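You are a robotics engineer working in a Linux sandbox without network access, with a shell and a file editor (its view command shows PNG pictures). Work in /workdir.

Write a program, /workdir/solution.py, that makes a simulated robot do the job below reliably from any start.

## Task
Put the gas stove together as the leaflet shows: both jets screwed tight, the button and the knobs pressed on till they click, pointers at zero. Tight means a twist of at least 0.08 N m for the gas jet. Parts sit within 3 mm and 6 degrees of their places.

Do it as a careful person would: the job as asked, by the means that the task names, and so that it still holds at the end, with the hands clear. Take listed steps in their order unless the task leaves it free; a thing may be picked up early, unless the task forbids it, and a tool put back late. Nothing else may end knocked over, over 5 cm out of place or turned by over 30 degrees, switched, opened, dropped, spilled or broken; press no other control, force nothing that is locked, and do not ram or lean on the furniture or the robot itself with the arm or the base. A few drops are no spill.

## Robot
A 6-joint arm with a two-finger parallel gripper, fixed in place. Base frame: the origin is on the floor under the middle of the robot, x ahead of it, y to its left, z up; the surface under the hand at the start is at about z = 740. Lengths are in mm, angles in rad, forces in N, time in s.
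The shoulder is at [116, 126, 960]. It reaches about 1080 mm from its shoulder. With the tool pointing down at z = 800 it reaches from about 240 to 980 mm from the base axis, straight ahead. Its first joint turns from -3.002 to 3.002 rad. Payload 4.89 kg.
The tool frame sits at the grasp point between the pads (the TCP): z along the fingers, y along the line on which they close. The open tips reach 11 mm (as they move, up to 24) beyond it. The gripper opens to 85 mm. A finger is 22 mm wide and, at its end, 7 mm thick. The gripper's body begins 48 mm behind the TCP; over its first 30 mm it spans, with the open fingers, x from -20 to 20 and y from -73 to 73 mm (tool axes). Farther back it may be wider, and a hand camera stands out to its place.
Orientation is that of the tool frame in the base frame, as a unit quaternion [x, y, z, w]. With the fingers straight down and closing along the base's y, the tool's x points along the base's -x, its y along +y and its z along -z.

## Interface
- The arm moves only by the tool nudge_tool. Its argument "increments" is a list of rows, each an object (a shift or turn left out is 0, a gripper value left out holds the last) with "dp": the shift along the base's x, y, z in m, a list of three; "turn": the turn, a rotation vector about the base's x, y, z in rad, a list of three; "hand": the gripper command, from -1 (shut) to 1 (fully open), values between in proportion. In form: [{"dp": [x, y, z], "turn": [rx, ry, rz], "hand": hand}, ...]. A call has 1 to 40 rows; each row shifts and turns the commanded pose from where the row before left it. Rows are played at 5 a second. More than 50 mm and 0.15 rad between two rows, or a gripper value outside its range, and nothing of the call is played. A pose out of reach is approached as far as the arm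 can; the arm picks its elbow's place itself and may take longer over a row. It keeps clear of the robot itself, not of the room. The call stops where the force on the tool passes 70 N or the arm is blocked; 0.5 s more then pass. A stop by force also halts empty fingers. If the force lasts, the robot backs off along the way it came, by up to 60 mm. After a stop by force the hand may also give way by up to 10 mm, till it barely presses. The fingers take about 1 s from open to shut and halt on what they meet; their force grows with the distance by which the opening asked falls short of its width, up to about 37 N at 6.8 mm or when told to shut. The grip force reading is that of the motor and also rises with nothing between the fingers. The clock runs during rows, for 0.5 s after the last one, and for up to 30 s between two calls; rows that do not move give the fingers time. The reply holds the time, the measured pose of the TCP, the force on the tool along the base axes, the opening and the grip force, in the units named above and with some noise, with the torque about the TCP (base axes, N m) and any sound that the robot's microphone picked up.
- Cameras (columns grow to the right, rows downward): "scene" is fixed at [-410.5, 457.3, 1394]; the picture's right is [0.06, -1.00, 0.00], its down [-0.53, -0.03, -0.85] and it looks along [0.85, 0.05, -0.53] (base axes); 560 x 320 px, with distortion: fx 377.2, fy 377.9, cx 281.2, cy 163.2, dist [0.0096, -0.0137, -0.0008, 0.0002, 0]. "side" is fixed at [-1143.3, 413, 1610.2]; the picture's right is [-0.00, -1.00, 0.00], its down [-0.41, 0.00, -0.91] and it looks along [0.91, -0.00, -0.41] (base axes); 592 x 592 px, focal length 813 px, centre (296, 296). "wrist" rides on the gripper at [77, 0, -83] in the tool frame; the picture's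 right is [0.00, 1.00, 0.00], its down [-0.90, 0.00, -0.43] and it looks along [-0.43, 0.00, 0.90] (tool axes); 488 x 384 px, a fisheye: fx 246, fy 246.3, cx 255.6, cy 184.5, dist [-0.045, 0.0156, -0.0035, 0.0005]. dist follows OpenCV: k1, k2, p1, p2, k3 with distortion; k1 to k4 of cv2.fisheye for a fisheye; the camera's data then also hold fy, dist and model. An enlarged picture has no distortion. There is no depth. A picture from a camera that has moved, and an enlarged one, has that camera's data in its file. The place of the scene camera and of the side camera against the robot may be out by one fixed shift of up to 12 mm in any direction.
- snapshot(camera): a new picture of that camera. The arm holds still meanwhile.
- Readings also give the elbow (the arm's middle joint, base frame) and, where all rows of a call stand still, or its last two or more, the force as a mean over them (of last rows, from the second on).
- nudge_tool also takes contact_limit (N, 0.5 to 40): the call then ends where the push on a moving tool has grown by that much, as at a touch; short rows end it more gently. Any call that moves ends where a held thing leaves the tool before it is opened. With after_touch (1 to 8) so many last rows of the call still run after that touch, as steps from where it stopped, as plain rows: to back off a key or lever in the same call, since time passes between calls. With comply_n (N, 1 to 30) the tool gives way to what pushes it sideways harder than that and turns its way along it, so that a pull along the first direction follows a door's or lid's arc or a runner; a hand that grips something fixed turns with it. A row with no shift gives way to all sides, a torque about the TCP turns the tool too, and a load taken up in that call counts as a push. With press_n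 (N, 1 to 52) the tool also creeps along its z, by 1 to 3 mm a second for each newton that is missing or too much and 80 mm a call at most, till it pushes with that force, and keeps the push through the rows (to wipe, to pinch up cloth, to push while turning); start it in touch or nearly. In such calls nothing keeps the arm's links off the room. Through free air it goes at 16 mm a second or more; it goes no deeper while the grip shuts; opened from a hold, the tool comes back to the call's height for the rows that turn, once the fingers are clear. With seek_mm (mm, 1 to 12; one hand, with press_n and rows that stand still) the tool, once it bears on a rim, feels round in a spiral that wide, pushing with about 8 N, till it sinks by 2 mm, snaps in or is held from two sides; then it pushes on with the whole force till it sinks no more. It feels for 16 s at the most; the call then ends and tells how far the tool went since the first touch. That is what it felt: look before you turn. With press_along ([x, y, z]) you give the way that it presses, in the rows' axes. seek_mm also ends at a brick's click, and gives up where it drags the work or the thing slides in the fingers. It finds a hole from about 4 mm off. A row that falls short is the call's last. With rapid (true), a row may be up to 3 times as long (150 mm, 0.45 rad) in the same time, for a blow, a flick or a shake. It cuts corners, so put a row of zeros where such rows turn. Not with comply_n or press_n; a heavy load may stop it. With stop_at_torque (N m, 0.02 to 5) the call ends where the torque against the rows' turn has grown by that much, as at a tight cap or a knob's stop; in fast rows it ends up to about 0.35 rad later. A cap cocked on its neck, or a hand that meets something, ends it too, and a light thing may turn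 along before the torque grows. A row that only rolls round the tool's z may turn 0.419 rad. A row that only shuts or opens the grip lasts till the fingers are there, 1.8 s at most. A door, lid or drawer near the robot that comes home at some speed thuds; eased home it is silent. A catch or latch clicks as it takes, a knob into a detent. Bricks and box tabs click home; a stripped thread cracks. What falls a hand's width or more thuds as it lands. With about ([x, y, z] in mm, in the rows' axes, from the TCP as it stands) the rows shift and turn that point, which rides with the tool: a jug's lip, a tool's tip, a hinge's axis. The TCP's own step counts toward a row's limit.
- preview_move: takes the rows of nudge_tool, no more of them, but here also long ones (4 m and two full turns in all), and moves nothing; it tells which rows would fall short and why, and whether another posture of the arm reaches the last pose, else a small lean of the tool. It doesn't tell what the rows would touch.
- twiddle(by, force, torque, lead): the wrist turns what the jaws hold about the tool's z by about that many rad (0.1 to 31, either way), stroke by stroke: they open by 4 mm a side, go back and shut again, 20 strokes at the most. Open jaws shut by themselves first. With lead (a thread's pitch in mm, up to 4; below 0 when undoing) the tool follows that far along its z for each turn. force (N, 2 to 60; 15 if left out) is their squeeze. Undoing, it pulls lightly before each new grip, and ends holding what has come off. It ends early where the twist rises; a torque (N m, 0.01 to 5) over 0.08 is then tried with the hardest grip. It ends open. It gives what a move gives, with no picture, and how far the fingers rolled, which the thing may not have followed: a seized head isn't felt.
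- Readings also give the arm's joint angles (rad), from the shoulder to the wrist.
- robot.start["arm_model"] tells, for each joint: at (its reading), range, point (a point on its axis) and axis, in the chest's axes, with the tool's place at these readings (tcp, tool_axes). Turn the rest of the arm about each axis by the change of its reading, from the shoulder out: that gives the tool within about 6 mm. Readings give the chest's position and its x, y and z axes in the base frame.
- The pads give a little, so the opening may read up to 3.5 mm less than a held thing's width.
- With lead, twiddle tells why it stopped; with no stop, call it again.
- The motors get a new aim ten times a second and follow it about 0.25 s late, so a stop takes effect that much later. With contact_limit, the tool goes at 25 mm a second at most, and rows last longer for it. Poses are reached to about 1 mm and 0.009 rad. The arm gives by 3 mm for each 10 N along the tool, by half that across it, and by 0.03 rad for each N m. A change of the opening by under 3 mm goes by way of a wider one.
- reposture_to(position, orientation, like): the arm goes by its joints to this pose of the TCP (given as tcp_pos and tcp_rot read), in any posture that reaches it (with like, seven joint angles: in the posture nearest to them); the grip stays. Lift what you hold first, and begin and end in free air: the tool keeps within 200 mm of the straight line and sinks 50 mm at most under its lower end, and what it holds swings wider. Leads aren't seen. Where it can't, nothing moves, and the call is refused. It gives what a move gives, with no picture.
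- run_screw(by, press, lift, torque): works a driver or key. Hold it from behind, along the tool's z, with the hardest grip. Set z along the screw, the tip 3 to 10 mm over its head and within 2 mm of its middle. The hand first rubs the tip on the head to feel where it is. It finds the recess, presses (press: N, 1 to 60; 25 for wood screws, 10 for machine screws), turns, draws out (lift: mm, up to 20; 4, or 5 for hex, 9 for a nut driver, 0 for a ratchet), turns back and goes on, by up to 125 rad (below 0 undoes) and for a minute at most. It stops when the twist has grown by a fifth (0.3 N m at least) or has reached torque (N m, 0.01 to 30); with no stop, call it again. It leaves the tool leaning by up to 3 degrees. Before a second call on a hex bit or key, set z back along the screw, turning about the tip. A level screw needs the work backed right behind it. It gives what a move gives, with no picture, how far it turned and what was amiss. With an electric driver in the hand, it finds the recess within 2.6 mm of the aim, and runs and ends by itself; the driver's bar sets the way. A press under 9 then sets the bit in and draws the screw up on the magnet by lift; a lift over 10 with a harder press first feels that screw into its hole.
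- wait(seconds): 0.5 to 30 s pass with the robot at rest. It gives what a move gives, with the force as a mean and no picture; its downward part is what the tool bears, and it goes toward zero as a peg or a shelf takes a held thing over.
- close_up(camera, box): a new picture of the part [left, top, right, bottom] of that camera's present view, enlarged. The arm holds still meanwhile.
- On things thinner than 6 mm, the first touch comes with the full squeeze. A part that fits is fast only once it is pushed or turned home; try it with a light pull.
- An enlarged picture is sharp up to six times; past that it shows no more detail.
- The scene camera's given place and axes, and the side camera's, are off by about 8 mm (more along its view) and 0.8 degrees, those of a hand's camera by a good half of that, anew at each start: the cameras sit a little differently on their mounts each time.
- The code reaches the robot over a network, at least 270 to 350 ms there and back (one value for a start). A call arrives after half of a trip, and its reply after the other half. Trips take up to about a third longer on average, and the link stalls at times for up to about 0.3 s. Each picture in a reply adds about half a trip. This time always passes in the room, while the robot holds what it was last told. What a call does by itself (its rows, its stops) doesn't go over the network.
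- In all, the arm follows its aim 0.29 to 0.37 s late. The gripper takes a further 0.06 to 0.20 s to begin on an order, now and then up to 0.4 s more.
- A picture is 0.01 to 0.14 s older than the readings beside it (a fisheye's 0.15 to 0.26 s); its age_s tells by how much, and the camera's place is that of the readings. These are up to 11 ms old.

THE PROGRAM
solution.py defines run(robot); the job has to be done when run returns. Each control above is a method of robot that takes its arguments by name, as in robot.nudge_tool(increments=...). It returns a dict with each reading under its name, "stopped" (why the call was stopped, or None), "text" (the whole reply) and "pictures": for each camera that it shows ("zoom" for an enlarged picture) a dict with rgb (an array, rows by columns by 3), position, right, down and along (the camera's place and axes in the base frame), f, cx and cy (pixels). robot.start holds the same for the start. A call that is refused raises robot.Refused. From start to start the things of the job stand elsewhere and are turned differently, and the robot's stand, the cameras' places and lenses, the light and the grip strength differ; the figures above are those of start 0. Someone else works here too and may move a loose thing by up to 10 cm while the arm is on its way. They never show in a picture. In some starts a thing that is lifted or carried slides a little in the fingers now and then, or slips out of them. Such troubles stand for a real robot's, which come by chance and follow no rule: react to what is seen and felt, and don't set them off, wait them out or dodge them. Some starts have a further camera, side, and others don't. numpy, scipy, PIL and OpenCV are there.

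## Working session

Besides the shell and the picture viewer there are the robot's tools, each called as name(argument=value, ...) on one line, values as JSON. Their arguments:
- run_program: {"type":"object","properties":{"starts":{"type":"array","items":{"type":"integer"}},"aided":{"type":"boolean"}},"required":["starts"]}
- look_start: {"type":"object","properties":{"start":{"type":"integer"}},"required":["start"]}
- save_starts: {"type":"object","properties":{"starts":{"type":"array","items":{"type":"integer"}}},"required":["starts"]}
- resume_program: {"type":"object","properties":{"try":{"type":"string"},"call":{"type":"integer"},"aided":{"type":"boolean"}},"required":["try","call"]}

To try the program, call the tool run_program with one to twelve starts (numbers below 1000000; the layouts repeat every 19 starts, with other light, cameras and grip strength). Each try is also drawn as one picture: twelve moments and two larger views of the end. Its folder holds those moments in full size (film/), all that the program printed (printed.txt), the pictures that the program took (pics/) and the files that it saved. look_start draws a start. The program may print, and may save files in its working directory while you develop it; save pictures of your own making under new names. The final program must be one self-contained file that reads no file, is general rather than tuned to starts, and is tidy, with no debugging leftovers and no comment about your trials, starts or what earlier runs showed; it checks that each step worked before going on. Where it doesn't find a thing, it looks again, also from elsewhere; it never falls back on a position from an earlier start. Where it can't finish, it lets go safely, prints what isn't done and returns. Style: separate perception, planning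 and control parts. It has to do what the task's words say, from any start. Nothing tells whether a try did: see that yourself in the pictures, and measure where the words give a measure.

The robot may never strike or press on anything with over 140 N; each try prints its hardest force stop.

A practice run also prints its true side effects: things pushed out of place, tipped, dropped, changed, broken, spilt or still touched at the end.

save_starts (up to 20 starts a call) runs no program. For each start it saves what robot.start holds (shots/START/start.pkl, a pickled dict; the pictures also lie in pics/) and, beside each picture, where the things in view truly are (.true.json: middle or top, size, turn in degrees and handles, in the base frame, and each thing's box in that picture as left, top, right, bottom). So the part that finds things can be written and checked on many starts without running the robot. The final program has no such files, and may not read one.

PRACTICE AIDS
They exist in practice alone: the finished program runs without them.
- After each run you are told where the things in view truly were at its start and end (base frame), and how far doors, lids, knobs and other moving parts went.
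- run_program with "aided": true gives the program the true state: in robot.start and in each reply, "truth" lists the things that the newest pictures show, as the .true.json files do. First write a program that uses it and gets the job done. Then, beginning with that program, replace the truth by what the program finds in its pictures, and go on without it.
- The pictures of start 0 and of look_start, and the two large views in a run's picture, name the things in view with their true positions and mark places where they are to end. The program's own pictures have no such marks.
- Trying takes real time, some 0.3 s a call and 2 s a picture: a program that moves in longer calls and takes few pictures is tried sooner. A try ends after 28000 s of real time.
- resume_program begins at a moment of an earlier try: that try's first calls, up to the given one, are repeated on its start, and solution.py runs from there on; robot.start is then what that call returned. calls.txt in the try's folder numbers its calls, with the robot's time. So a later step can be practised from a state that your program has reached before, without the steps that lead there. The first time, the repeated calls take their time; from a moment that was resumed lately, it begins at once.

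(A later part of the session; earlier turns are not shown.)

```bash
    """How far over its home a part stands on the stove, and the fit's quality."""
    fit = EdgeFit(kind.shape, [view])
    turns = np.radians(range(0, 60, 5)) if kind is JET else [0]
    pose = fit.search([home @ turn(z=yaw) for yaw in turns], np.arange(-2, kind.lead + 2, 0.3)[:, None] * UP, 0.5)
    return pose[2, 3] - home[2, 3], fit.quality(fit.refine(pose, np.eye(4), (0, 1)))
EOF
cat > src/p5_plan.py <<'EOF'


# ======================================================================================
# Planning
# ======================================================================================

SPARE = 6           # gap between each open finger and the part
HOVER = 80          # height over a grip from which the part is looked at
ROLL_LIMIT = 2.95


def raised(pose, height):
    return shift(z=height) @ pose


def tip_reach(opening):
    """How far the fingertips stand beyond the TCP."""
    return np.interp(opening, [0, 16, 30, 44, 58, 70, 85], [24, 24.2, 23.6, 22, 19.4, 16.4, 11.1])


@lru_cache(maxsize=None)
def hand_balls(opening):
    """Balls (x, y, z, radius) that cover the hand in the tool's frame."""
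    tip, half = tip_reach(opening), opening / 2
    finger = [(x, half + 6, tip - up, 7) for x in (-6, 6) for up in (7, 20)]
    finger += [(0, half + 17, tip - 45, 17), (0, half / 2 + 40, -55, 17), (0, half / 2 + 40, -82, 17),
               (0, 20, -70, 22)]
    body = [(0, 0, z, 41) for z in (-125, -175, -225, -265)] + [(-42, 0, -95, 20), (83, 0, -96, 21)]
    return np.array(finger + [(x, -y, z, radius) for x, y, z, radius in finger] + body)


def part_balls(kind, pose):
    """Balls that cover the underside of a part at that pose."""
    if kind in BARS:
        spots = [(x, 0, z) for x in (-70, 70) for z in (7, 45, 85)] + [(x, 0, 85) for x in (-35, 0, 35)]
    else:
        spots = np.r_[max(1, kind.radius - 7) * outward(np.arange(12) * np.pi / 6), [[0, 0, 0]]] + 7 * UP
    return np.c_[apply(pose, spots), np.full(len(spots), 7)]


def grip_on(kind, yaw, along, across, lean):
    """The tool's pose in a part's frame."""
    tips = max(kind.tips, kind.floor + 11 * abs(np.sin(lean)))
    return turn(z=yaw) @ shift(along, across, tips) @ DOWN @ turn(y=lean) @ shift(z=-tip_reach(kind.width))


class Reach:
    """The arm's kinematics, with the elbow up."""

    def __init__(self, start):
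        model = start["arm_model"]
        points, axes = np.array(model["point"]) + start["chest position"], np.array(model["axis"])
        tcp = np.array(model["tcp"]) + start["chest position"]

        def off_axis(point, joint):
            return np.linalg.norm(np.cross(point - points[joint], axes[joint]))

        self.base = points[0]
        self.length = off_axis(points[3], 1) + off_axis(points[4], 3)
        self.hand = off_axis(tcp, 5)
        wrist = tcp - self.hand * axes[6]
        self.aside, self.link = (wrist - self.base) @ axes[1], off_axis(wrist, 4)

    def solve(self, tool):
        """The reach to spare, the first and the last joint, and balls that cover the wrist."""
        along, ahead = tool[:3, 2], -tool[:3, 0]
        wrist = tool[:3, 3] - self.hand * along
        x, y, _ = wrist - self.base
        swing = np.arctan2(y, x) - np.arcsin(min(1, self.aside / np.hypot(x, y)))
        left = np.array([-np.sin(swing), np.cos(swing), 0])
        link = unit(np.cross(along, left))
        joint = wrist - self.link * link
        spare = self.length - np.linalg.norm(joint - self.aside * left - self.base)
        roll = np.arctan2(np.cross(link, ahead) @ along, link @ ahead)
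        return spare, swing, roll, np.c_[joint - np.outer([-15, 65, 145], left), [42, 42, 42]]

    def within(self, tool, spare=20, most=470):
        """The pose, moved towards or away from the base until the arm holds it with ease."""
        out = unit((tool[:3, 3] - self.base) * [1, 1, 0])
        for _ in range(60):
            now = self.solve(tool)[0]
            if spare <= now <= most:
                break
            tool = shift(*out * (5 if now > most else -5)) @ tool
        return tool

    def between(self, start, goal):
        """A function from 0..1 to the poses on the way, and the way's length and angle."""
        yaws = [yaw_of(pose @ DOWN) for pose in (start, goal)]
        leans = [rotvec(pose @ DOWN @ turn(z=-yaw)) for pose, yaw in zip((start, goal), yaws)]
        (_, swing, roll, _), (_, last_swing, last_roll, _) = self.solve(start), self.solve(goal)
        spin = wrap(last_swing - swing) - (last_roll - roll)
        spin += wrap(yaws[1] - yaws[0] - spin)
        way, tilt = goal[:3, 3] - start[:3, 3], leans[1] - leans[0]

        def pose(share):
            return shift(*start[:3, 3] + share * way) @ turn(*leans[0] + share * tilt) \
                @ turn(z=yaws[0] + share * spin) @ DOWN
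        return pose, np.linalg.norm(way), abs(spin) + np.linalg.norm(tilt)


def block(pose, half, radius, height):
    """An obstacle: an upright box with round corners whose top is that high over the pose."""
    return np.r_[pose[:2, 3], yaw_of(pose), half, radius, pose[2, 3] + height]


def distances(blocks, points):
    """From each point to the nearest block."""
    x, y, yaw, half_x, half_y, radius, top = np.array(blocks).T
    dx, dy = points[..., :1] - x, points[..., 1:2] - y
    along = abs(dx * np.cos(yaw) + dy * np.sin(yaw)) - half_x
    across = abs(dy * np.cos(yaw) - dx * np.sin(yaw)) - half_y
    beside = np.hypot(np.maximum(along, 0), np.maximum(across, 0)) - radius
    beside += np.minimum(np.maximum(along, across), 0)
    above = points[..., 2:] - top
    outside = np.hypot(np.maximum(beside, 0), np.maximum(above, 0))
    return (outside + np.minimum(np.maximum(beside, above), 0)).min(-1)


@dataclass
class World:
    """What is known of the scene, and the choices that depend on it."""
    reach: Reach
    table: np.ndarray = None        # on the table under the stove, x away from the robot
    stove: np.ndarray = None
    leaflet: tuple = None
    rims: list = field(default_factory=list)
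    racks: list = field(default_factory=list)
    loose: list = field(default_factory=list)
    seated: list = field(default_factory=list)      # kinds and places on the stove

    def home(self, kind, place):
        return self.stove @ place @ shift(z=kind.seat)

    def stove_block(self):
        return block(self.stove @ STOVE_MIDDLE, STOVE_HALF, 0, 0)

    def leaflet_blocks(self):
        if self.leaflet is None:
            return []
        frame, half, run = self.leaflet
        return [block(frame @ shift(y=run * height + 40), (half, 40), 0, height + 10) for height in range(0, 310, 20)]

    def blocks(self, but=None):
        """All obstacles, leaving out round ones and bars whose middle is under the pose but."""
        things = [(part.kind, part.pose) for part in self.loose]
        things += [(kind, self.home(kind, place)) for kind, place in self.seated]
        blocks = [block(pose, (kind.half_length, 0), kind.radius, kind.height) for kind, pose in things]
        blocks += [block(self.stove @ at, (9.3, 6.3), 0, 12) for at in SOCKETS]
        blocks += [block(self.stove @ at, (0, 0), 11, 24) for at in (LEFT, RIGHT)]
        blocks += [block(self.stove @ at, (0, 0), 7, 16) for at in SPINDLES]
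        blocks = [one for one in blocks if but is None or np.linalg.norm(one[:2] - but[:2, 3]) > 6]
        blocks += [block(self.table, (2000, 2000), 0, 0), self.stove_block()]
        return blocks + self.racks + self.leaflet_blocks()

    def inside_rims(self, points, rims=slice(None)):
        return np.min([limit - points @ normal for normal, limit in self.rims[rims]] + [0 * points[..., 0] + 999], 0)

    def is_free(self, points):
        """Whether a loose part could stand at those points of the table."""
        blocks = [self.stove_block()] + self.leaflet_blocks()[:8:3]
        return np.all([distances([one], points) > 4 for one in blocks], 0) & (self.inside_rims(points) > 8)

    def balls(self, tool, opening, load=None):
        balls = hand_balls(opening) if load is None else np.r_[hand_balls(opening), load]
        return np.r_[np.c_[apply(tool, balls[:, :3]), balls[:, 3]], self.reach.solve(tool)[3]]

    def overhang(self, balls):
        """How near each ball comes to what may stand beyond the table's two ends."""
        return self.inside_rims(balls[:, :3], slice(0, 3, 2)) - balls[:, 3]

    def cost(self, tool, opening, blocks, lift):
        """How awkward it is to work at that pose and to rise by lift from it."""
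        spare, _, roll, _ = self.reach.solve(tool)
        spare = min(spare, self.reach.solve(raised(tool, lift))[0])
        if spare < 8 or abs(roll) > ROLL_LIMIT:
            return np.inf
        balls = self.balls(tool, opening)
        gaps = np.r_[distances(blocks, balls[:, :3]) - balls[:, 3], self.overhang(balls).min()]
        margins = np.r_[np.where(balls[:, 3] < 10, 8, 18), 18]
        return (np.maximum(0, margins - gaps) ** 2).sum() + 3 * max(0, 20 - spare) + roll ** 2

    def seating(self, kind, held, home, roll=None):
        """The cost and the turn about its axis with which the held part best goes to its home."""
        blocks = self.blocks(but=home)
        choices = []
        for yaw in 2 * np.pi * np.arange(kind.stances) / kind.stances:
            tool = home @ turn(z=yaw) @ inverse(held)
            cost = self.cost(tool, kind.width + 2 * SPARE, blocks, kind.lead + 40)
            if roll is not None:
                cost += 30 * (self.reach.solve(tool)[2] - roll) ** 2
            choices.append((cost, yaw))
        return min(choices)

    def grasp(self, part, home, tool):
        """The best pose of the tool to take the part with, or None if it is out of reach."""
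        kind, blocks = part.kind, self.blocks(but=part.pose)
        roll = self.reach.solve(tool)[2]
        choices = []
        for (yaw, along, across), lean in product(kind.grips, np.arange(-6, 7) * 0.08):
            pose = part.pose @ grip_on(kind, yaw, along, across, lean)
            cost = self.cost(pose, kind.width + 2 * SPARE, blocks, 115 if kind in BARS else HOVER)
            if cost < np.inf:
                cost += (1500 if kind is JET else 400) * abs(lean) + abs(along) / 2
                choices.append((cost + 2 * abs(self.reach.solve(pose)[2] - roll), pose))
        best = np.inf, None
        for cost, pose in sorted(choices, key=lambda choice: choice[0])[:40]:
            if cost < best[0]:
                cost += self.seating(kind, inverse(pose) @ part.pose, home)[0]
                best = (cost, pose) if cost < best[0] else best
        return best[1]

    def free_spot(self, kind):
        """A roomy place on the table, in easy reach."""
        points = apply(self.table, lattice(400, 20, *np.eye(3)[:2]))
        blocks = [one for one in self.blocks() if one[-1] > self.table[2, 3] + 1]
        room = np.minimum(distances(blocks, points), self.inside_rims(points) - 40)
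        away = np.linalg.norm((points - self.reach.base)[:, :2], axis=1)
        return shift(*points[np.argmax(np.minimum(room, kind.radius + 70) - abs(away - 520) / 10)])

    def is_clear(self, tool, opening, load=None, margin=15):
        balls = self.balls(tool, opening, load)
        return (distances(self.blocks(), balls[:, :3]) - balls[:, 3]).min() > margin

    def route(self, start, goal, opening, load=None):
        """Waypoints that lead over all obstacles: up, across and down."""
        def poses(a, b):
            pose, length, angle = self.reach.between(a, b)
            return [pose(share) for share in np.linspace(0, 1, int(2 + length / 20 + angle / 0.15))]

        def overhang(tool):
            return min(0, self.overhang(self.balls(tool, opening, load)).min() - 10)

        def inwards(pose):
            return shift(*120 * unit((self.table - pose)[:3, 3] * [1, 1, 0])) @ pose

        for level in max(start[2, 3], goal[2, 3]) + np.arange(0, 300, 15):
            way = [self.reach.within(raised(pose, level - pose[2, 3]), 8, 520) for pose in (start, goal)]
            if min(map(overhang, poses(*way))) < min(map(overhang, way)) - 3:
                way[1:1] = map(inwards, way)
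            if all(self.is_clear(pose, opening, load) for a, b in zip(way, way[1:]) for pose in poses(a, b)):
                break
        return way + [goal]
EOF
sed -i 's/^from itertools import combinations, product/from functools import lru_cache\nfrom itertools import combinations, product/' src/p0_head.py
cat > src/p6_ctrl.py <<'EOF'


# ======================================================================================
# Control
# ======================================================================================

OPEN = 85
TABLE_GUESS = 740
GIVE = 0.3          # mm that the arm gives along the tool for each N


class Setback(Exception):
    """A step did not work and may be tried again."""


class Arm:
    """Moves the arm. Rows build on the commanded pose, so that is kept as aim."""

    def __init__(self, robot):
        self.robot, self.reach = robot, Reach(robot.start)
        self.read(robot.start)
        self.aim, self.rests = self.pose, 0
        self.opening = OPEN

    def read(self, reply):
        self.reply, self.width = reply, reply["width"]
        self.force = np.array(reply.get("mean force", reply["wrist_force"]), float)
        self.pose = shift(*reply["tcp_pos"])
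        self.pose[:3, :3] = Rotation.from_quat(reply["tcp_rot"]).as_matrix()

    def resync(self):
        self.aim, self.rests = self.pose, 1

    def rows(self, poses):
        return [dict(dp=list((after - before)[:3, 3] / 1000), turn=list(rotvec(after @ inverse(before))))
                for before, after in zip([self.aim, *poses], poses)]

    def play(self, poses, opening=None, **options):
        """Goes through the poses, one for each row. Tells whether all were played."""
        for first in range(0, len(poses), 40):
            rows = self.rows(poses[first:first + 40])
            if opening is not None:
                self.opening = min(opening, OPEN)
                rows[0]["hand"] = self.opening / (OPEN / 2) - 1
            self.read(self.robot.nudge_tool(increments=rows, **options))
            if self.reply["stopped"] or "out of reach" in self.reply["text"]:
                self.resync()
                return False
            self.aim = poses[first:first + 40][-1]
        return True

    def stretch(self, start, goal, step):
        """Poses from start to goal that set off and arrive gently."""
        pose, length, angle = self.reach.between(start, goal)
        count = int(np.ceil(max(length / step, angle / 0.14) - 1e-3))
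        if count == 0:
            return []
        speeds = np.minimum(np.minimum(np.arange(count + 2), np.arange(count + 2)[::-1]) + 0.5, 2)
        return [pose(share) for share in np.cumsum(speeds) / speeds.sum()]

    def move(self, *goals, step=47, opening=None, settle=False):
        """Moves through free air."""
        poses = [pose for a, b in zip([self.aim, *goals], goals) for pose in self.stretch(a, b, step)]
        if not self.play(poses + [goals[-1]] * (3 if settle else 1), opening):
            raise Setback("the move ended early: " + (self.reply["stopped"] or "out of reach"))
        if settle and np.linalg.norm((self.pose - self.aim)[:3, 3]) > 1.5:
            self.play([self.aim] * 2)
            self.rests = self.rests or 1
        if settle and self.rests:
            self.rests += 1
            error = self.pose @ inverse(self.aim)
            self.aim = shift(*self.aim[:3, 3] + (self.pose - self.aim)[:3, 3] / self.rests) \
                @ turn(*rotvec(error) / self.rests) @ shift(*-self.aim[:3, 3]) @ self.aim

    def lower(self, distance, limit, step):
        """Goes straight down until something pushes back. Tells whether it did."""
        start, count = self.aim, int(np.ceil(distance / step))
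        poses = [raised(start, -distance * (k + 1) / count) for k in range(count)]
        if self.play(poses, contact_limit=limit):
            return False
        self.aim = raised(start, (self.pose - start)[2, 3])
        return True

    def press(self, force, rows=3, seek=None):
        """Pushes straight down; with seek it feels round for the hole."""
        options = dict(seek_mm=seek) if seek else {}
        self.play([self.aim] * rows, press_n=force, press_along=[0, 0, -1], **options)
        self.resync()
        self.aim = raised(self.aim, -GIVE * max(0, self.force[2]))

    def grip(self, opening):
        self.play([self.aim], opening)


class Eye:
    """The hand's camera."""

    def __init__(self, robot, arm):
        self.robot, self.arm = robot, arm
        self.lens = robot.start["pictures"]["wrist"]
        self.mount = inverse(arm.pose) @ View(self.lens).pose
        self.error, self.bias = np.eye(4), np.zeros(3)

    def view(self, picture):
        return View(picture, self.error, self.bias)

    def whole(self):
        return self.view(self.robot.snapshot(camera="wrist")["pictures"]["wrist"])

    def close(self, point, size):
        """An enlarged picture of about size mm round that point."""
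        lens = View(self.lens, inverse(View(self.lens).pose) @ self.arm.pose @ self.mount @ self.error)
        side = np.clip(lens.focal[0] * size / np.linalg.norm(point - lens.place), 82, 260)
        corner = np.clip(lens.project(point) - side / 2, 0, lens.size - side)
        box = [int(value) for value in (*corner, *corner + side)]
        return self.view(self.robot.close_up(camera="wrist", box=box)["pictures"]["zoom"])

    def aimed(self, place, target, yaw, ahead=0.15):
        """The tool pose with the camera at place that has target a little ahead of the fingers' direction."""
        sight = turn(z=yaw)[:3, :3] @ [np.sin(ahead), 0, -np.cos(ahead)]
        wanted = unit(target - place)
        tilt = unit(np.cross(sight, wanted)) * np.arccos(np.clip(sight @ wanted, -1, 1))
        return shift(*place) @ turn(*tilt) @ turn(z=yaw) @ DOWN @ shift(*-self.mount[:3, 3])
EOF
cat > src/p7_job.py <<'EOF'


class Job:
    """Finds the stove and its parts and does the leaflet's steps one after the other."""

    def __init__(self, robot):
        self.robot = robot
        self.arm = Arm(robot)
        self.eye = Eye(robot, self.arm)
        self.world = World(self.arm.reach)
        self.specks = None
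        self.part = None        # the part in the hand, with the pose that it was taken from
        self.held = None        # its pose in the tool's frame

    # ------------------------------------------------------------ getting about

    def travel(self, goal, opening=None):
        load = None if self.part is None else part_balls(self.part.kind, self.held)
        span = max(opening or 0, self.arm.opening) if self.part is None else self.part.kind.width
        self.arm.move(*self.world.route(self.arm.aim, goal, span, load), opening=opening, settle=True)

    def roll_to(self, point, roll):
        """The yaw of the tool that puts its last joint at roll over that point."""
        return self.arm.reach.solve(shift(*point) @ DOWN)[1] - roll

    # ------------------------------------------------------------ looking round

    def spot_the_stove(self):
        """The rough pose of the stove's middle, from the scene camera or else from a sweep of the hand."""
        plan = Plan(shift(z=TABLE_GUESS + STOVE_HEIGHT), (1100, 1100), 8)
        mark, middle = spot_stove(View(self.robot.start["pictures"]["scene"]), plan)
        high = raised(self.arm.aim, TABLE_GUESS + 360 - self.arm.aim[2, 3])
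        self.arm.move(high, opening=OPEN, settle=True)
        for swing in (0, 0.5, -0.5, 1, -1, 1.5, -1.5):
            if mark > 0.4:
                return middle
            self.arm.move(*[turn(z=swing * share) @ high for share in (0.5, 1)], settle=True)
            views = self.eye.whole(), View(self.robot.snapshot(camera="scene")["pictures"]["scene"])
            mark, middle = max((spot_stove(view, plan) for view in views), key=lambda found: found[0])
        raise Setback("the stove is nowhere to be seen")

    def overview(self):
        """Pictures of the whole table from high above."""
        table, views = self.world.table, []
        for near, side in ((1, -1), (1, 0), (1, 1), (0, 1), (0, 0), (0, -1)):
            target = apply(table, (90 - 290 * near, 390 * side, 0))
            place = apply(table, (-30 - 210 * near, 190 * side, 440))
            for _ in range(3):
                tool = self.eye.aimed(place, target, yaw_of(table))
                place = place + (self.arm.reach.within(tool, 30, 390) - tool)[:3, 3]
            self.travel(self.arm.reach.within(self.eye.aimed(place, target, yaw_of(table)), 20, 410), OPEN)
            views += [self.eye.whole(), self.eye.close(target, 0.9 * np.linalg.norm(target - place))]
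        return views

    def study_stove(self, middle):
        """Looks at the stove from many sides, to find the camera's true mount and the stove's pose."""
        pictures, tools = [], []
        for along, roll, lean_x, lean_y, distance in (
                (0, 0, -0.1, 0, 380), (-60, 0, -0.45, 0.2, 230), (60, 0, 0.1, -0.2, 230),
                (0, -1.1, 0.1, 0.3, 270), (-70, -2.2, -0.15, 0, 210), (60, -2.2, -0.45, -0.1, 300),
                (60, -0.7, -0.3, -0.35, 220), (0, 1.1, 0.1, -0.3, 320), (70, 2.2, -0.15, 0, 210),
                (-60, 1.6, -0.4, 0.3, 230)):
            target = apply(middle, (along, 0, 0))
            yaw = self.roll_to(target, roll)
            for upright in (1, 0.5, 0):
                place = target + distance * unit(apply(turn(z=yaw), (lean_x * upright, lean_y * upright, 1)))
                tool = self.eye.aimed(place, target, yaw)
                if self.arm.reach.solve(tool)[0] > 15 and self.world.is_clear(tool, OPEN, margin=35):
                    self.travel(tool, OPEN)
                    pictures.append(self.eye.close(target, max(190, distance * 0.85)).picture)
                    tools.append(self.arm.pose)
                    break
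        self.eye.mount, self.eye.bias = fit_mount(pictures, tools)
        found = calibrate([View(picture, bias=self.eye.bias) for picture in pictures], middle)
        if found is None or found[2] > 0.5:
            raise Setback("the pictures of the stove don't agree")
        self.eye.error, specks, _ = found
        middle = raised(middle, specks[0, 2] - middle[2, 3])
        stove, quality = fit_stove([self.eye.view(picture) for picture in pictures], middle)
        if quality < 0.45:
            raise Setback("the stove's sockets are not where they should be")
        self.set_stove(stove)
        self.specks = apply(inverse(stove), specks)

    def set_stove(self, stove):
        x, y, z = (stove @ STOVE_MIDDLE)[:3, 3]
        self.world.stove = stove
        self.world.table = shift(x, y, z - STOVE_HEIGHT) @ turn(z=np.arctan2(y, x))

    def prepare(self):
        world = self.world
        middle = self.spot_the_stove()
        self.set_stove(middle @ inverse(STOVE_MIDDLE))
        views = self.overview()
        plan = Plan(middle, (320, 320), 4)
        middle = max((spot_stove(view, plan) for view in views[2::6]), key=lambda found: found[0])[1]
        self.set_stove(middle @ inverse(STOVE_MIDDLE))
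        world.leaflet = find_leaflet(views, world.table)
        self.study_stove(middle)
        views = [self.eye.view(view.picture) for view in views]
        world.leaflet = find_leaflet(views, world.table) or world.leaflet
        world.rims = find_rims(views, world.table)
        self.take_stock(views)

    def take_stock(self, views):
        """Finds the parts that are still to go on."""
        world = self.world
        wanted = [kind for kind, _ in STEPS[len(world.seated):]]
        known = [part for part in world.loose if part.sure]
        world.loose = find_parts(views, world.table, world.is_free, wanted)
        for part, old in product(world.loose, known):
            if LOOKALIKE.get(part.kind) is old.kind and np.linalg.norm((part.pose - old.pose)[:2, 3]) < 6:
                part.kind = old.kind
        world.racks += [block(part.pose, (95, 30), 0, 22) for part in world.loose if part.kind in BARS]

    # ------------------------------------------------------------ taking a part

    def inspect(self, part, home):
        """Measures the part from close by. Tells whether it is there, and puts its kind right."""
        kind, world = part.kind, self.world
        middle = apply(part.pose, (0, 0, kind.height * 0.6))
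        if kind in BARS:
            across = part.pose[:3, 1] * np.sign(part.pose[:3, 1] @ (world.table - part.pose)[:3, 3])
            place = middle + 150 * across + 260 * UP
            yaw = np.arctan2(*-across[1::-1])
            yaw += np.clip(wrap(self.roll_to(place, 0) - yaw), -0.8, 0.8)
            self.travel(self.arm.reach.within(self.eye.aimed(place, middle, yaw, 0.4)), OPEN)
        else:
            tool = world.grasp(part, home, self.arm.aim)
            if tool is None:
                raise Setback(f"the {kind.name} is out of reach")
            self.travel(raised(tool, HOVER), OPEN)
        views = [self.eye.close(middle, 2 * (kind.radius + kind.half_length) + 45)]
        kinds = (JET, BUTTON) if kind in (JET, BUTTON) else (kind,)
        (pose, quality), kind = max(((fit_standing(one, views, part.pose, 8), one) for one in kinds),
                                    key=lambda found: found[0][1])
        if quality < 0.4:
            return False
        part.kind = BARS[int(notch_on_top(views, pose) < 0)] if kind in BARS else kind
        part.pose, part.sure = pose, True
        return True

    def find(self, kind, home):
        """A loose part of that kind, freshly measured."""
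        world = self.world
        for _ in range(3):
            while True:
                choices = [part for part in world.loose if part.kind is kind] or \
                          [part for part in world.loose if part.kind is LOOKALIKE.get(kind) and not part.sure]
                if not choices:
                    break
                part = min(choices, key=lambda part: np.linalg.norm((part.pose - home)[:2, 3]))
                if not self.inspect(part, home):
                    print(f"the {kind.name} is not where it was seen")
                    break
                if part.kind is kind:
                    return part
            self.take_stock(self.overview())
        raise Setback(f"no {kind.name} stands on the table")

    def take(self, kind, home):
        arm, world = self.arm, self.world
        part = self.find(kind, home)
        tool = world.grasp(part, home, arm.aim)
        if tool is None:
            raise Setback(f"the {kind.name} is out of reach")
        opening, above = kind.width + 2 * SPARE, kind.height - kind.tips + 8
        arm.move(*world.route(arm.aim, raised(tool, HOVER), OPEN), raised(tool, above), opening=opening)
        if arm.lower(above, 5, 4):
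            arm.move(raised(tool, HOVER))
            raise Setback(f"the fingers met something on their way to the {kind.name}")
        arm.grip(0)
        if not self.grips(kind):
            arm.grip(opening)
            arm.move(raised(tool, HOVER))
            raise Setback(f"the fingers did not shut on the {kind.name}")
        world.loose.remove(part)
        self.part, self.held = part, inverse(arm.pose) @ part.pose
        self.held[1, 3] = (inverse(tool) @ part.pose)[1, 3]
        arm.move(raised(arm.aim, 30), step=12)

    def grips(self, kind):
        return kind.width - 4 < self.arm.width < kind.width + 2.5

    # ------------------------------------------------------------ putting it on

    def check_stove(self):
        """Makes sure that the stove has stayed in its place, or follows it."""
        ahead = apply(self.arm.pose, (60, 0, 40))
        stove = follow_stove(self.eye.close(ahead, 200), self.world.stove, self.specks)
        if stove is not None:
            self.set_stove(stove)

    def check_hold(self):
        """Measures how the part lies in the fingers."""
        kind, tool = self.part.kind, self.arm.pose
        if not self.grips(kind):
            raise Setback(f"the {kind.name} has slipped out of the fingers")
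        middle = apply(tool @ self.held, (0, 0, kind.height / 2))
        view = self.eye.close(middle, 2 * (kind.radius + kind.half_length) + 25)
        held, quality = fit_held(kind, view, tool, self.held)
        if kind not in BARS and quality > 0.3:
            self.held = held

    def height_over(self, home):
        return (self.arm.pose @ self.held - home)[2, 3]

    def let_go(self):
        """Opens the fingers without a push on the part, and rises."""
        arm, kind = self.arm, self.part.kind
        if arm.force[2] > 2:
            arm.play([raised(arm.aim, GIVE * (arm.force[2] - 1))])
        arm.grip(kind.width + 2 * SPARE)
        self.part = None
        arm.move(raised(arm.aim, kind.height - kind.tips + 6), step=8)

    def insert(self, home):
        """Brings the held part down into its home, feeling for it if need be."""
        arm, kind = self.arm, self.part.kind
        tool = home @ inverse(self.held)
        arm.move(raised(tool, kind.lead + 4), step=20, settle=True)
        arm.lower(kind.lead + 6.5, 3, 1.5)
        if kind is JET:
            arm.press(5, 5)
            if self.height_over(home) > 5.5:
                arm.press(6, seek=2)
            if self.height_over(home) > 5.5:
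                raise Setback("the gas jet does not go onto its stud")
            return
        if self.height_over(home) > 1.3:
            arm.press(12 if kind in (KNOB, BUTTON) else 6, 5)
        if self.height_over(home) > 1.3:
            arm.press(12 if kind in (KNOB, BUTTON) else 8, seek=3)
        if self.height_over(home) > 1.8:
            raise Setback(f"the {kind.name} does not go home")

    def screw(self, home):
        """Starts the jet's thread without letting go, then turns it stroke by stroke until it is tight."""
        arm = self.arm
        axis = shift(*(arm.pose @ self.held)[:3, 3])
        room = ROLL_LIMIT - arm.reach.solve(arm.pose)[2]
        arm.play([axis @ turn(z=-angle) @ inverse(axis) @ arm.aim for angle in np.arange(0.14, room, 0.14)],
                 press_n=4, press_along=[0, 0, -1])
        arm.resync()
        arm.grip(JET.width + 8)
        centred = home @ grip_on(JET, self.roll_to(home[:3, 3], 0) - yaw_of(home), 0, 0, 0)
        arm.move(raised(centred, (arm.pose - centred)[2, 3]), settle=True)
        for _ in range(4):
            arm.read(self.robot.twiddle(by=31, force=20, torque=0.14, lead=1.0))
            arm.resync()
            if arm.reply["stopped"]:
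                break
        if "torque asked" not in (arm.reply["stopped"] or ""):
            raise Setback("the gas jet does not get tight")

    def mount(self, kind, place):
        arm, world = self.arm, self.world
        self.take(kind, world.home(kind, place))
        yaw = world.seating(kind, self.held, world.home(kind, place), -2.6 if kind is JET else None)[1]
        self.travel(raised(world.home(kind, place) @ turn(z=yaw) @ inverse(self.held), kind.lead + 30))
        self.check_stove()
        self.check_hold()
        home = world.home(kind, place)
        self.insert(home @ turn(z=yaw))
        if kind is JET:
            self.screw(home)
        self.let_go()
        arm.move(arm.reach.within(raised(arm.aim, 60), 8, 520), opening=OPEN, settle=True)
        view = self.eye.close(apply(home, (0, 0, kind.height / 2)), 2 * (kind.radius + kind.half_length) + 40)
        fit_seated(kind, view, home)
        world.seated.append((kind, place))

    def run(self):
        self.prepare()
        for kind, place in STEPS:
            for _ in range(3):
                try:
                    self.mount(kind, place)
                    break
                except Setback as setback:
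                    print(setback)
                    self.arm.play([self.arm.aim])
                    if self.part is not None:
                        self.let_go()
                        self.world.seated.append((kind, place))
                        break
            else:
                self.world.seated.append((kind, place))
        self.travel(self.eye.aimed(apply(self.world.table, (-100, 0, 380)), self.world.stove[:3, 3], yaw_of(self.world.table)), OPEN)
        self.eye.close(self.world.stove[:3, 3], 400)


def run(robot):
    Job(robot).run()
EOF
cat > dev/tail.py <<'EOF'


# ---- practice only: logs every call
import pickle as _pk, time as _tm, traceback as _tb
class _Log:
    def __init__(s, robot):
        s._r=robot; s._f=open('log.pkl','wb'); s.start=robot.start; s.Refused=robot.Refused; s._put('start',{},robot.start)
    def _put(s,name,k,r):
        q=dict(r); q['pictures']={c:{a:b for a,b in p.items() if a!='rgb'} for c,p in r.get('pictures',{}).items()}
        _pk.dump((name,k,q),s._f); s._f.flush()
    def __getattr__(s,name):
        def f(**k):
            r=getattr(s._r,name)(**k); s._put(name,k,r); return r
        return f
_run=run
def run(robot):
    import builtins
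    global print
    out=open('out.txt','w'); n=[0]
    def print(*a):
        builtins.print(*a,file=out,flush=True)
    try: _run(_Log(robot))
    except Exception: print(_tb.format_exc()); builtins.print('CRASH')
EOF
cat > dev/build.sh <<'EOF'
#!/bin/sh
# build.sh [extra files]: joins the sources into solution.py
cd /workdir; cat src/p*.py "$@" > solution.py; python3 -c "import ast;ast.parse(open('solution.py').read())"; wc -l solution.py
EOF
chmod +x dev/build.sh
cat > dev/only_survey.py <<'EOF'

def run(robot):
    j=Job(robot); j.prepare()
    f,h,r=j.world.leaflet; p=apply(f,(0,r*150,150))
    j.travel(j.arm.reach.within(j.eye.aimed(apply(f,(0,-260,380)),p,yaw_of(f)+np.pi/2,0.5)),OPEN); j.eye.close(p,400)
EOF
cat > dev/t_sur0.py <<'EOF'
from lib import *
C=pickle.load(open('dev/cal010.pkl','rb'))
for s in (1,9):
    L=pickle.load(open(f'runs/010_start{s}/log.pkl','rb')); b,x=C[s]; E=shift(*x[:3])@turn(*x[3:6])
    V=[View(list(r['pictures'].values())[0],E,b) for t,r in L if t in('fish','left','right')]
    t0=time.time(); m,mid=spot_stove(View(L[0][1]['pictures']['scene']),Plan(shift(z=786),(1100,1100),8)); print(m,time.time()-t0)
    m,mid=spot_stove(V[12],Plan(mid,(320,320),4)); print(m,time.time()-t0)
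    P=[r['pictures']['zoom'] for t,r in L if t=='cal']
    e,sp,rms=calibrate([View(p,bias=b) for p in P],mid); print(e[:3,3],rms,len(sp),time.time()-t0)
    S,q=fit_stove([View(p,e,b) for p in P],raised(mid,sp[0,2]-mid[2,3])); print(S[:3,3],q,time.time()-t0)
    j=Job.__new__(Job); j.world=w=World(Reach(L[0][1])); j.set_stove(S)
    w.leaflet=find_leaflet(V,w.table); print((inverse(S)@w.leaflet[0])[:3,3],w.leaflet[1:],time.time()-t0)
    w.rims=find_rims(V,w.table); print([(round(np.degrees(np.arctan2(*(S[:3,:3].T@n)[1::-1]))),round(d-n@S[:3,3])) for n,d in w.rims],time.time()-t0)
    j.take_stock(V); print([(p.kind.name,p.pose[:2,3].round().tolist()) for p in w.loose],time.time()-t0)
    for k,pl in STEPS[::2]:
        ps=[p for p in w.loose if p.kind is k]
        if ps: t0=time.time(); T=w.grasp(ps[0],w.home(k,pl),shift(500,0,1000)@DOWN); t1=time.time(); w.route(shift(500,0,900)@DOWN,raised(T,80),85); print(k.name,round(t1-t0,2),round(time.time()-t1,2),end='; ')
    print(follow_stove(View(P[1],e,b),S@shift(30,10)@turn(z=.1),apply(inverse(S),sp))[:3,3])
EOF
python3 dev/t_sur0.py
```

```text
0.672631 0.7982444763183594
0.6776345 1.1113569736480713
[-0.23804825 -1.25646953  7.76813003] 0.2384390185181562 469 2.816438913345337
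[600.27116601 -82.41719689 786.01321169] 0.8303848382602919 4.3073625564575195
[-20.91427558 184.34804523 -46.        ] (np.float64(222.3049047343411), np.float64(0.5753465311858903)) 7.363729476928711
[(179, 475), (-91, 402), (-1, 605)] 9.3948814868927
[('lower pan bar', [679.0, -452.0]), ('upper pan bar', [660.0, -453.0]), ('mixer tube', [342.0, 150.0]), ('large burner cap', [491.0, 282.0]), ('small burner cap', [346.0, -287.0]), ('button', [439.0, -377.0]), ('large flame crown', [405.0, -64.0]), ('small flame crown', [528.0, -455.0]), ('mixer tube', [575.0, -591.0]), ('gas jet', [339.0, 11.0]), ('gas jet', [407.0, -293.0]), ('knob', [523.0, -326.0]), ('knob', [492.0, 192.0]), ('drip dish', [692.0, 186.0]), ('drip dish', [691.0, -365.0])] 29.093714475631714
drip dish 0.87 0.04; gas jet 0.12 0.02; mixer tube 0.35 0.03; large flame crown 0.37 0.02; large burner cap 0.46 0.05; lower pan bar 0.17 0.06; upper pan bar 0.13 0.05; button 0.38 0.05; knob 0.03 0.06; [600.35566149 -82.54937656 786.01321169]
0.8218483 0.92873215675354
0.8775915 1.2511892318725586
[-4.12476723  5.70228044 23.3984113 ] 0.14940742323290132 591 3.7420735359191895
[599.5369349  -79.17050078 785.87726425] 0.8392835041485369 5.50284481048584
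[-19.00111084 184.9645746  -46.        ] (np.float64(220.56305745324508), np.float64(0.5732435025314395)) 8.693123817443848
[(-178, 473), (-88, 402), (2, 607)] 11.015972137451172
[('lower pan bar', [683.0, -437.0]), ('lower pan bar', [744.0, 307.0]), ('upper pan bar', [741.0, 347.0]), ('small burner cap', [259.0, -324.0]), ('large burner cap', [428.0, 247.0]), ('large flame crown', [523.0, 201.0]), ('mixer tube', [376.0, -90.0]), ('button', [467.0, -434.0]), ('small flame crown', [515.0, -572.0]), ('knob', [610.0, 175.0]), ('drip dish', [702.0, 185.0]), ('knob', [515.0, -358.0]), ('gas jet', [452.0, -309.0]), ('drip dish', [680.0, -338.0]), ('gas jet', [372.0, 93.0]), ('mixer tube', [936.0, 79.0])] 32.56295871734619
drip dish 0.86 0.03; gas jet 0.1 0.06; mixer tube 0.37 0.03; large flame crown 0.34 0.03; large burner cap 0.34 0.04; lower pan bar 0.14 0.05; upper pan bar 0.11 0.05; button 0.37 0.06; knob 0.03 0.05; [599.48521627 -79.11370508 785.87726425]
```

```bash
cd /workdir && ls -la . src dev && wc -l src/*.py && cat src/p0_head.py src/p1_shapes.py src/p2_kit.py
```

```text
.:
total 44
drwxr-xr-x  8 agent agent 4096 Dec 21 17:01 .
drwxr-xr-x 22 root  root  4096 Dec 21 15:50 ..
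drwxr-xr-x  2 agent agent 4096 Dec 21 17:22 dev
drwxr-xr-x  2 agent agent 4096 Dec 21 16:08 pics
drwxr-xr-x 25 agent agent 4096 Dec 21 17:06 runs
drwxr-xr-x 21 agent agent 4096 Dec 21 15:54 shots
-rw-r--r--  1 agent agent 8403 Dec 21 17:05 solution.py
drwxr-xr-x  2 agent agent 4096 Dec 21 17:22 src
drwxr-xr-x  3 agent agent 4096 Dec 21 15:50 start0

dev:
total 132
drwxr-xr-x 2 agent agent 4096 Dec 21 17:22 .
drwxr-xr-x 8 agent agent 4096 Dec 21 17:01 ..
-rw-r--r-- 1 agent agent 5717 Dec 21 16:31 base.py
-rwxr-xr-x 1 agent agent  199 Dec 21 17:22 build.sh
-rw-r--r-- 1 agent agent 6265 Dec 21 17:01 c1.py
-rw-r--r-- 1 agent agent 3382 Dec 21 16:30 cal0.py
-rw-r--r-- 1 agent agent 2080 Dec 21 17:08 cal010.pkl
-rw-r--r-- 1 agent agent 1037 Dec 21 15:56 e1.py
-rw-r--r-- 1 agent agent 1378 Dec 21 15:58 e2.py
-rw-r--r-- 1 agent agent 1432 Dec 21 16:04 e3.py
-rw-r--r-- 1 agent agent 2154 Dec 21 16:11 e4.py
-rw-r--r-- 1 agent agent 1485 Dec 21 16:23 e5.py
-rw-r--r-- 1 agent agent 2672 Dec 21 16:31 e6.py
-rw-r--r-- 1 agent agent 1518 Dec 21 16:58 e7.py
-rw-r--r-- 1 agent agent  669 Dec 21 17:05 e8.py
-rw-r--r-- 1 agent agent 1505 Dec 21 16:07 geo.py
-rw-r--r-- 1 agent agent  627 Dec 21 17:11 lib.py
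-rw-r--r-- 1 agent agent  849 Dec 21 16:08 m1.py
-rw-r--r-- 1 agent agent  343 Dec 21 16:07 m2.py
-rw-r--r-- 1 agent agent  373 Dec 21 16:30 m3.py
-rw-r--r-- 1 agent agent 1561 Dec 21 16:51 m4.py
-rw-r--r-- 1 agent agent 1997 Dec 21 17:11 m5.py
-rw-r--r-- 1 agent agent 2292 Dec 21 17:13 m6.py
-rw-r--r-- 1 agent agent 1049 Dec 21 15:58 mont.py
-rw-r--r-- 1 agent agent  217 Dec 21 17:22 only_survey.py
-rw-r--r-- 1 agent agent 2584 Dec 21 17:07 t_cal.py
-rw-r--r-- 1 agent agent 1551 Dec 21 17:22 t_sur0.py
-rw-r--r-- 1 agent agent  839 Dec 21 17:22 tail.py
-rw-r--r-- 1 agent agent  757 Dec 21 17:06 v1.py
-rw-r--r-- 1 agent agent  917 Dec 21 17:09 v2.py
-rw-r--r-- 1 agent agent  176 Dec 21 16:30 x004.npy

src:
total 88
drwxr-xr-x 2 agent agent  4096 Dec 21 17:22 .
drwxr-xr-x 8 agent agent  4096 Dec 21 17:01 ..
-rw-r--r-- 1 agent agent  1501 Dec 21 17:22 p0_head.py
-rw-r--r-- 1 agent agent  2532 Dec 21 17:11 p1_shapes.py
-rw-r--r-- 1 agent agent  4506 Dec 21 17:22 p2_kit.py
-rw-r--r-- 1 agent agent  8150 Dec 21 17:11 p3_view.py
-rw-r--r-- 1 agent agent 19627 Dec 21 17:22 p4_find.py
-rw-r--r-- 1 agent agent 11882 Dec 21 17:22 p5_plan.py
-rw-r--r-- 1 agent agent  5510 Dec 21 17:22 p6_ctrl.py
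-rw-r--r-- 1 agent agent 14389 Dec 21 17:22 p7_job.py
   62 src/p0_head.py
   59 src/p1_shapes.py
   84 src/p2_kit.py
  173 src/p3_view.py
  380 src/p4_find.py
  243 src/p5_plan.py
  123 src/p6_ctrl.py
  294 src/p7_job.py
 1418 total
"""Puts the gas stove together in the order of its leaflet.

Lengths are in mm and angles in rad. A pose is a 4 x 4 matrix in the frame of the arm's readings.
The file has four parts: what is known of the kit, perception, planning and control.
"""
from dataclasses import dataclass, field
from functools import lru_cache
from itertools import combinations, product

import cv2
import numpy as np
from scipy.optimize import least_squares
from scipy.spatial import cKDTree
from scipy.spatial.transform import Rotation

cv2.setNumThreads(1)

UP = np.array([0.0, 0.0, 1.0])


def turn(x=0.0, y=0.0, z=0.0):
    """The pose that turns by a rotation vector."""
    pose = np.eye(4)
    pose[:3, :3] = Rotation.from_rotvec([x, y, z]).as_matrix()
    return pose


def shift(x=0.0, y=0.0, z=0.0):
    pose = np.eye(4)
    pose[:3, 3] = x, y, z
    return pose


def inverse(pose):
    return np.linalg.inv(pose)


def apply(pose, points):
    return np.asarray(points, float) @ pose[:3, :3].T + pose[:3, 3]


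def rotvec(pose):
    return Rotation.from_matrix(pose[:3, :3]).as_rotvec()


def yaw_of(pose):
    return np.arctan2(pose[1, 0] - pose[0, 1], pose[0, 0] + pose[1, 1])


def tilt_of(pose):
    return np.arccos(np.clip(pose[2, 2], -1, 1))


def wrap(angle):
    return (angle + np.pi) % (2 * np.pi) - np.pi


def unit(vectors):
    return vectors / np.maximum(np.linalg.norm(vectors, axis=-1, keepdims=True), 1e-9)


DOWN = turn(y=np.pi)    # fingers down; the hand's camera then looks ahead along +x


# ======================================================================================
# The kit: shapes of the parts and their places on the stove
# ======================================================================================
# A shape is a table of points on a thing's edges. A row holds the point, the edge's direction,
# the normals of the two faces that meet there, and 1 if it shows only as an outline.

def outward(angles):
    return np.stack([np.cos(angles), np.sin(angles), 0 * angles], -1)


def ring(radius, z, side=0):
    """A level circle, seen from above (side 0), on an outer wall (1) or on an inner wall (-1)."""
    out = outward(np.linspace(0, 2 * np.pi, int(24 + 1.5 * radius), endpoint=False))
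    normal = side * out if side else 0 * out + UP
    return np.c_[radius * out + z * UP, np.cross(UP, out), normal, normal, np.zeros(len(out))]


def line(a, b, normal, other=None, outline=False):
    a, b = np.array(a, float), np.array(b, float)
    length = np.linalg.norm(b - a)
    count = int(max(2, min(length / 2, 8 + length / 8)))
    rest = np.r_[(b - a) / length, normal, normal if other is None else other, outline]
    return np.array([np.r_[a + (k + 0.5) / count * (b - a), rest] for k in range(count)])


def prism(corners, low, high, smooth=False):
    """An upright prism over corners that run anticlockwise; smooth ones show only their outline."""
    corners = np.c_[corners, np.zeros(len(corners))]
    following = np.roll(corners, -1, 0)
    faces = unit(np.cross(following - corners, UP))
    edges = []
    for a, b, face, before in zip(corners, following, faces, np.roll(faces, 1, 0)):
        if high > low:
            edges.append(line(a + low * UP, a + high * UP, face, before, outline=True))
        if not smooth:
            edges.append(line(a + high * UP, b + high * UP, UP))
        if not smooth and high > low:
            edges.append(line(a + low * UP, b + low * UP, face))
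    return np.vstack(edges)


def polygon(radius, count):
    return radius * outward(2 * np.pi * np.arange(count) / count)[:, :2]


def oblong(length, width):
    return np.array([[1, 1], [-1, 1], [-1, -1], [1, -1]]) * [length / 2, width / 2]


def cylinder(radius, low, high):
    return np.vstack([ring(radius, high), ring(radius, low, 1),
                      prism(polygon(radius, 48), low, high, smooth=True)])


def moved(shape, pose):
    turned = [shape[:, k:k + 3] @ pose[:3, :3].T for k in (3, 6, 9)]
    return np.c_[apply(pose, shape[:, :3]), np.hstack(turned), shape[:, 12]]


@dataclass(eq=False)
class Kind:
    """A sort of part. Its frame lies in the middle of its underside as it stands upright."""
    name: str
    shape: np.ndarray
    radius: float
    height: float
    face: tuple             # how it shows from above: height, inner radius, colour
    width: float            # what the fingers shut on
    tips: float             # height of the fingertips in the grip
    seat: float             # height of its underside over the stove's top once it is home
    lead: float             # how much higher it stands if it has missed its place
    floor: float = 3.0      # lowest height for the corner of a leaning finger
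    grips: tuple = tuple((np.pi * k / 12, 0, 0) for k in range(24))     # yaw, shift along, across
    stances: int = 24       # how many yaws will do on the stove
    half_length: float = 0.0


def crown(name, radius):
    shape = np.vstack([cylinder(radius, 12, 24), ring(radius - 5.1, 24), ring(radius - 5.3, 11.6, -1)])
    return Kind(name, shape, radius, 24, (24, radius - 5, "yellow"), 2 * radius, 12.5, 37, 8)


def cap(name, radius):
    shape = cylinder(radius - 0.1, 6.5, 12.3)
    return Kind(name, shape, radius, 14, (12, 0, "dark"), 2 * radius, 6.8, 55, 6)


def bar(name, offsets):
    beam = moved(prism(oblong(17, 6), -62, 62, smooth=True), shift(z=86.5) @ turn(y=np.pi / 2))
    legs = [moved(prism(oblong(12, 6), 28, 76, smooth=True), shift(x)) for x in (-70.7, 70.7)]
    grips = tuple((yaw, along, 0) for yaw in (0, np.pi) for along in offsets)
    return Kind(name, np.vstack([beam, *legs]), 3, 95, None, 6, 81, 0, 17,
                grips=grips, stances=2, half_length=74)


DISH = Kind("drip dish",
            np.vstack([ring(54.9, 19), ring(51.8, 19), ring(43, 3), ring(16.2, 3), ring(54.9, 12, 1)]),
            55, 19, (18, 43, "grey"), 6, 13, 0, 17, floor=13,
            grips=tuple((np.pi * k / 12, 0, side) for k in range(24) for side in (-52.7, 52.7)))
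JET = Kind("gas jet",
           np.vstack([prism(polygon(9, 6), 0, 11.8), prism(polygon(5.7, 6), 12, 12), ring(0.8, 16)[::3]]),
           9, 16, (12, 0, "yellow"), 17, 3, 17, 7, grips=tuple((np.pi * k / 3, 0, 0) for k in range(6)))
TUBE = Kind("mixer tube", np.vstack([cylinder(15, 0, 40), ring(11.8, 40)]),
            15, 40, (40, 11.8, "grey"), 30, 20, 5, 28)
KNOB = Kind("knob", np.vstack([cylinder(15.8, 0, 12.6), prism(oblong(7.4, 30), 25.6, 25.6)]),
            16, 26, (12, 0, "red"), 8, 16, 4, 12, floor=15.5,
            grips=((np.pi / 2, 0, 0), (-np.pi / 2, 0, 0)), stances=1)
BUTTON = Kind("button", cylinder(9.5, 0, 17), 9.5, 19, (18, 0, "yellow"), 19, 5, 4, 12)
LARGE_CROWN, SMALL_CROWN = crown("large flame crown", 29), crown("small flame crown", 22)
LARGE_CAP, SMALL_CAP = cap("large burner cap", 29), cap("small burner cap", 22)
LOWER_BAR, UPPER_BAR = bar("lower pan bar", (0, -20, 20, -40, 40)), bar("upper pan bar", (-20, 20, -40, 40))
BARS = LOWER_BAR, UPPER_BAR
LOOKALIKE = {JET: BUTTON, BUTTON: JET, LOWER_BAR: UPPER_BAR, UPPER_BAR: LOWER_BAR}
BAR_IN_RACK = 6             # height of a racked bar's feet over the table
BLADE = 8                   # how far a knob's pointer lies from its middle, towards -y

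# The stove's frame lies on its top between the burners; the zero marks are towards -y.
STOVE_HEIGHT = 46
STOVE_MIDDLE, STOVE_HALF = shift(y=-22.5), np.array([178, 103.5])
LEFT, RIGHT = shift(-90), shift(90)
SPINDLES = [shift(x, -95) for x in (0, -90, 90)]
SOCKETS = [burner @ turn(z=np.pi * k / 4) @ shift(70.7) for burner in (LEFT, RIGHT) for k in (1, 3, 5, 7)]
STOVE_SHAPE = np.vstack(
    [moved(np.vstack([prism(oblong(18.6, 12.6), 0, 11.9), prism(oblong(13.3, 7.3), 12, 12)]), at)
     for at in SOCKETS]
    + [moved(np.vstack([ring(15.4, 4), ring(10.6, 16.5)]), at) for at in (LEFT, RIGHT)]
    + [moved(ring(6.9, 3.7), at) for at in SPINDLES])

# The leaflet's steps in their order. A knob with no turn in the stove's frame points at zero.
STEPS = [(DISH, LEFT), (DISH, RIGHT), (JET, LEFT), (JET, RIGHT), (TUBE, LEFT), (TUBE, RIGHT),
         (LARGE_CROWN, LEFT), (SMALL_CROWN, RIGHT), (LARGE_CAP, LEFT), (SMALL_CAP, RIGHT),
         (LOWER_BAR, LEFT @ turn(z=np.pi / 4)), (LOWER_BAR, RIGHT @ turn(z=np.pi / 4)),
         (UPPER_BAR, LEFT @ turn(z=-np.pi / 4)), (UPPER_BAR, RIGHT @ turn(z=-np.pi / 4)),
         (BUTTON, SPINDLES[0]), (KNOB, SPINDLES[1]), (KNOB, SPINDLES[2])]


@dataclass(eq=False)
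class Part:
    kind: Kind
    pose: np.ndarray
    sure: bool = False      # told from its lookalike at close range
```

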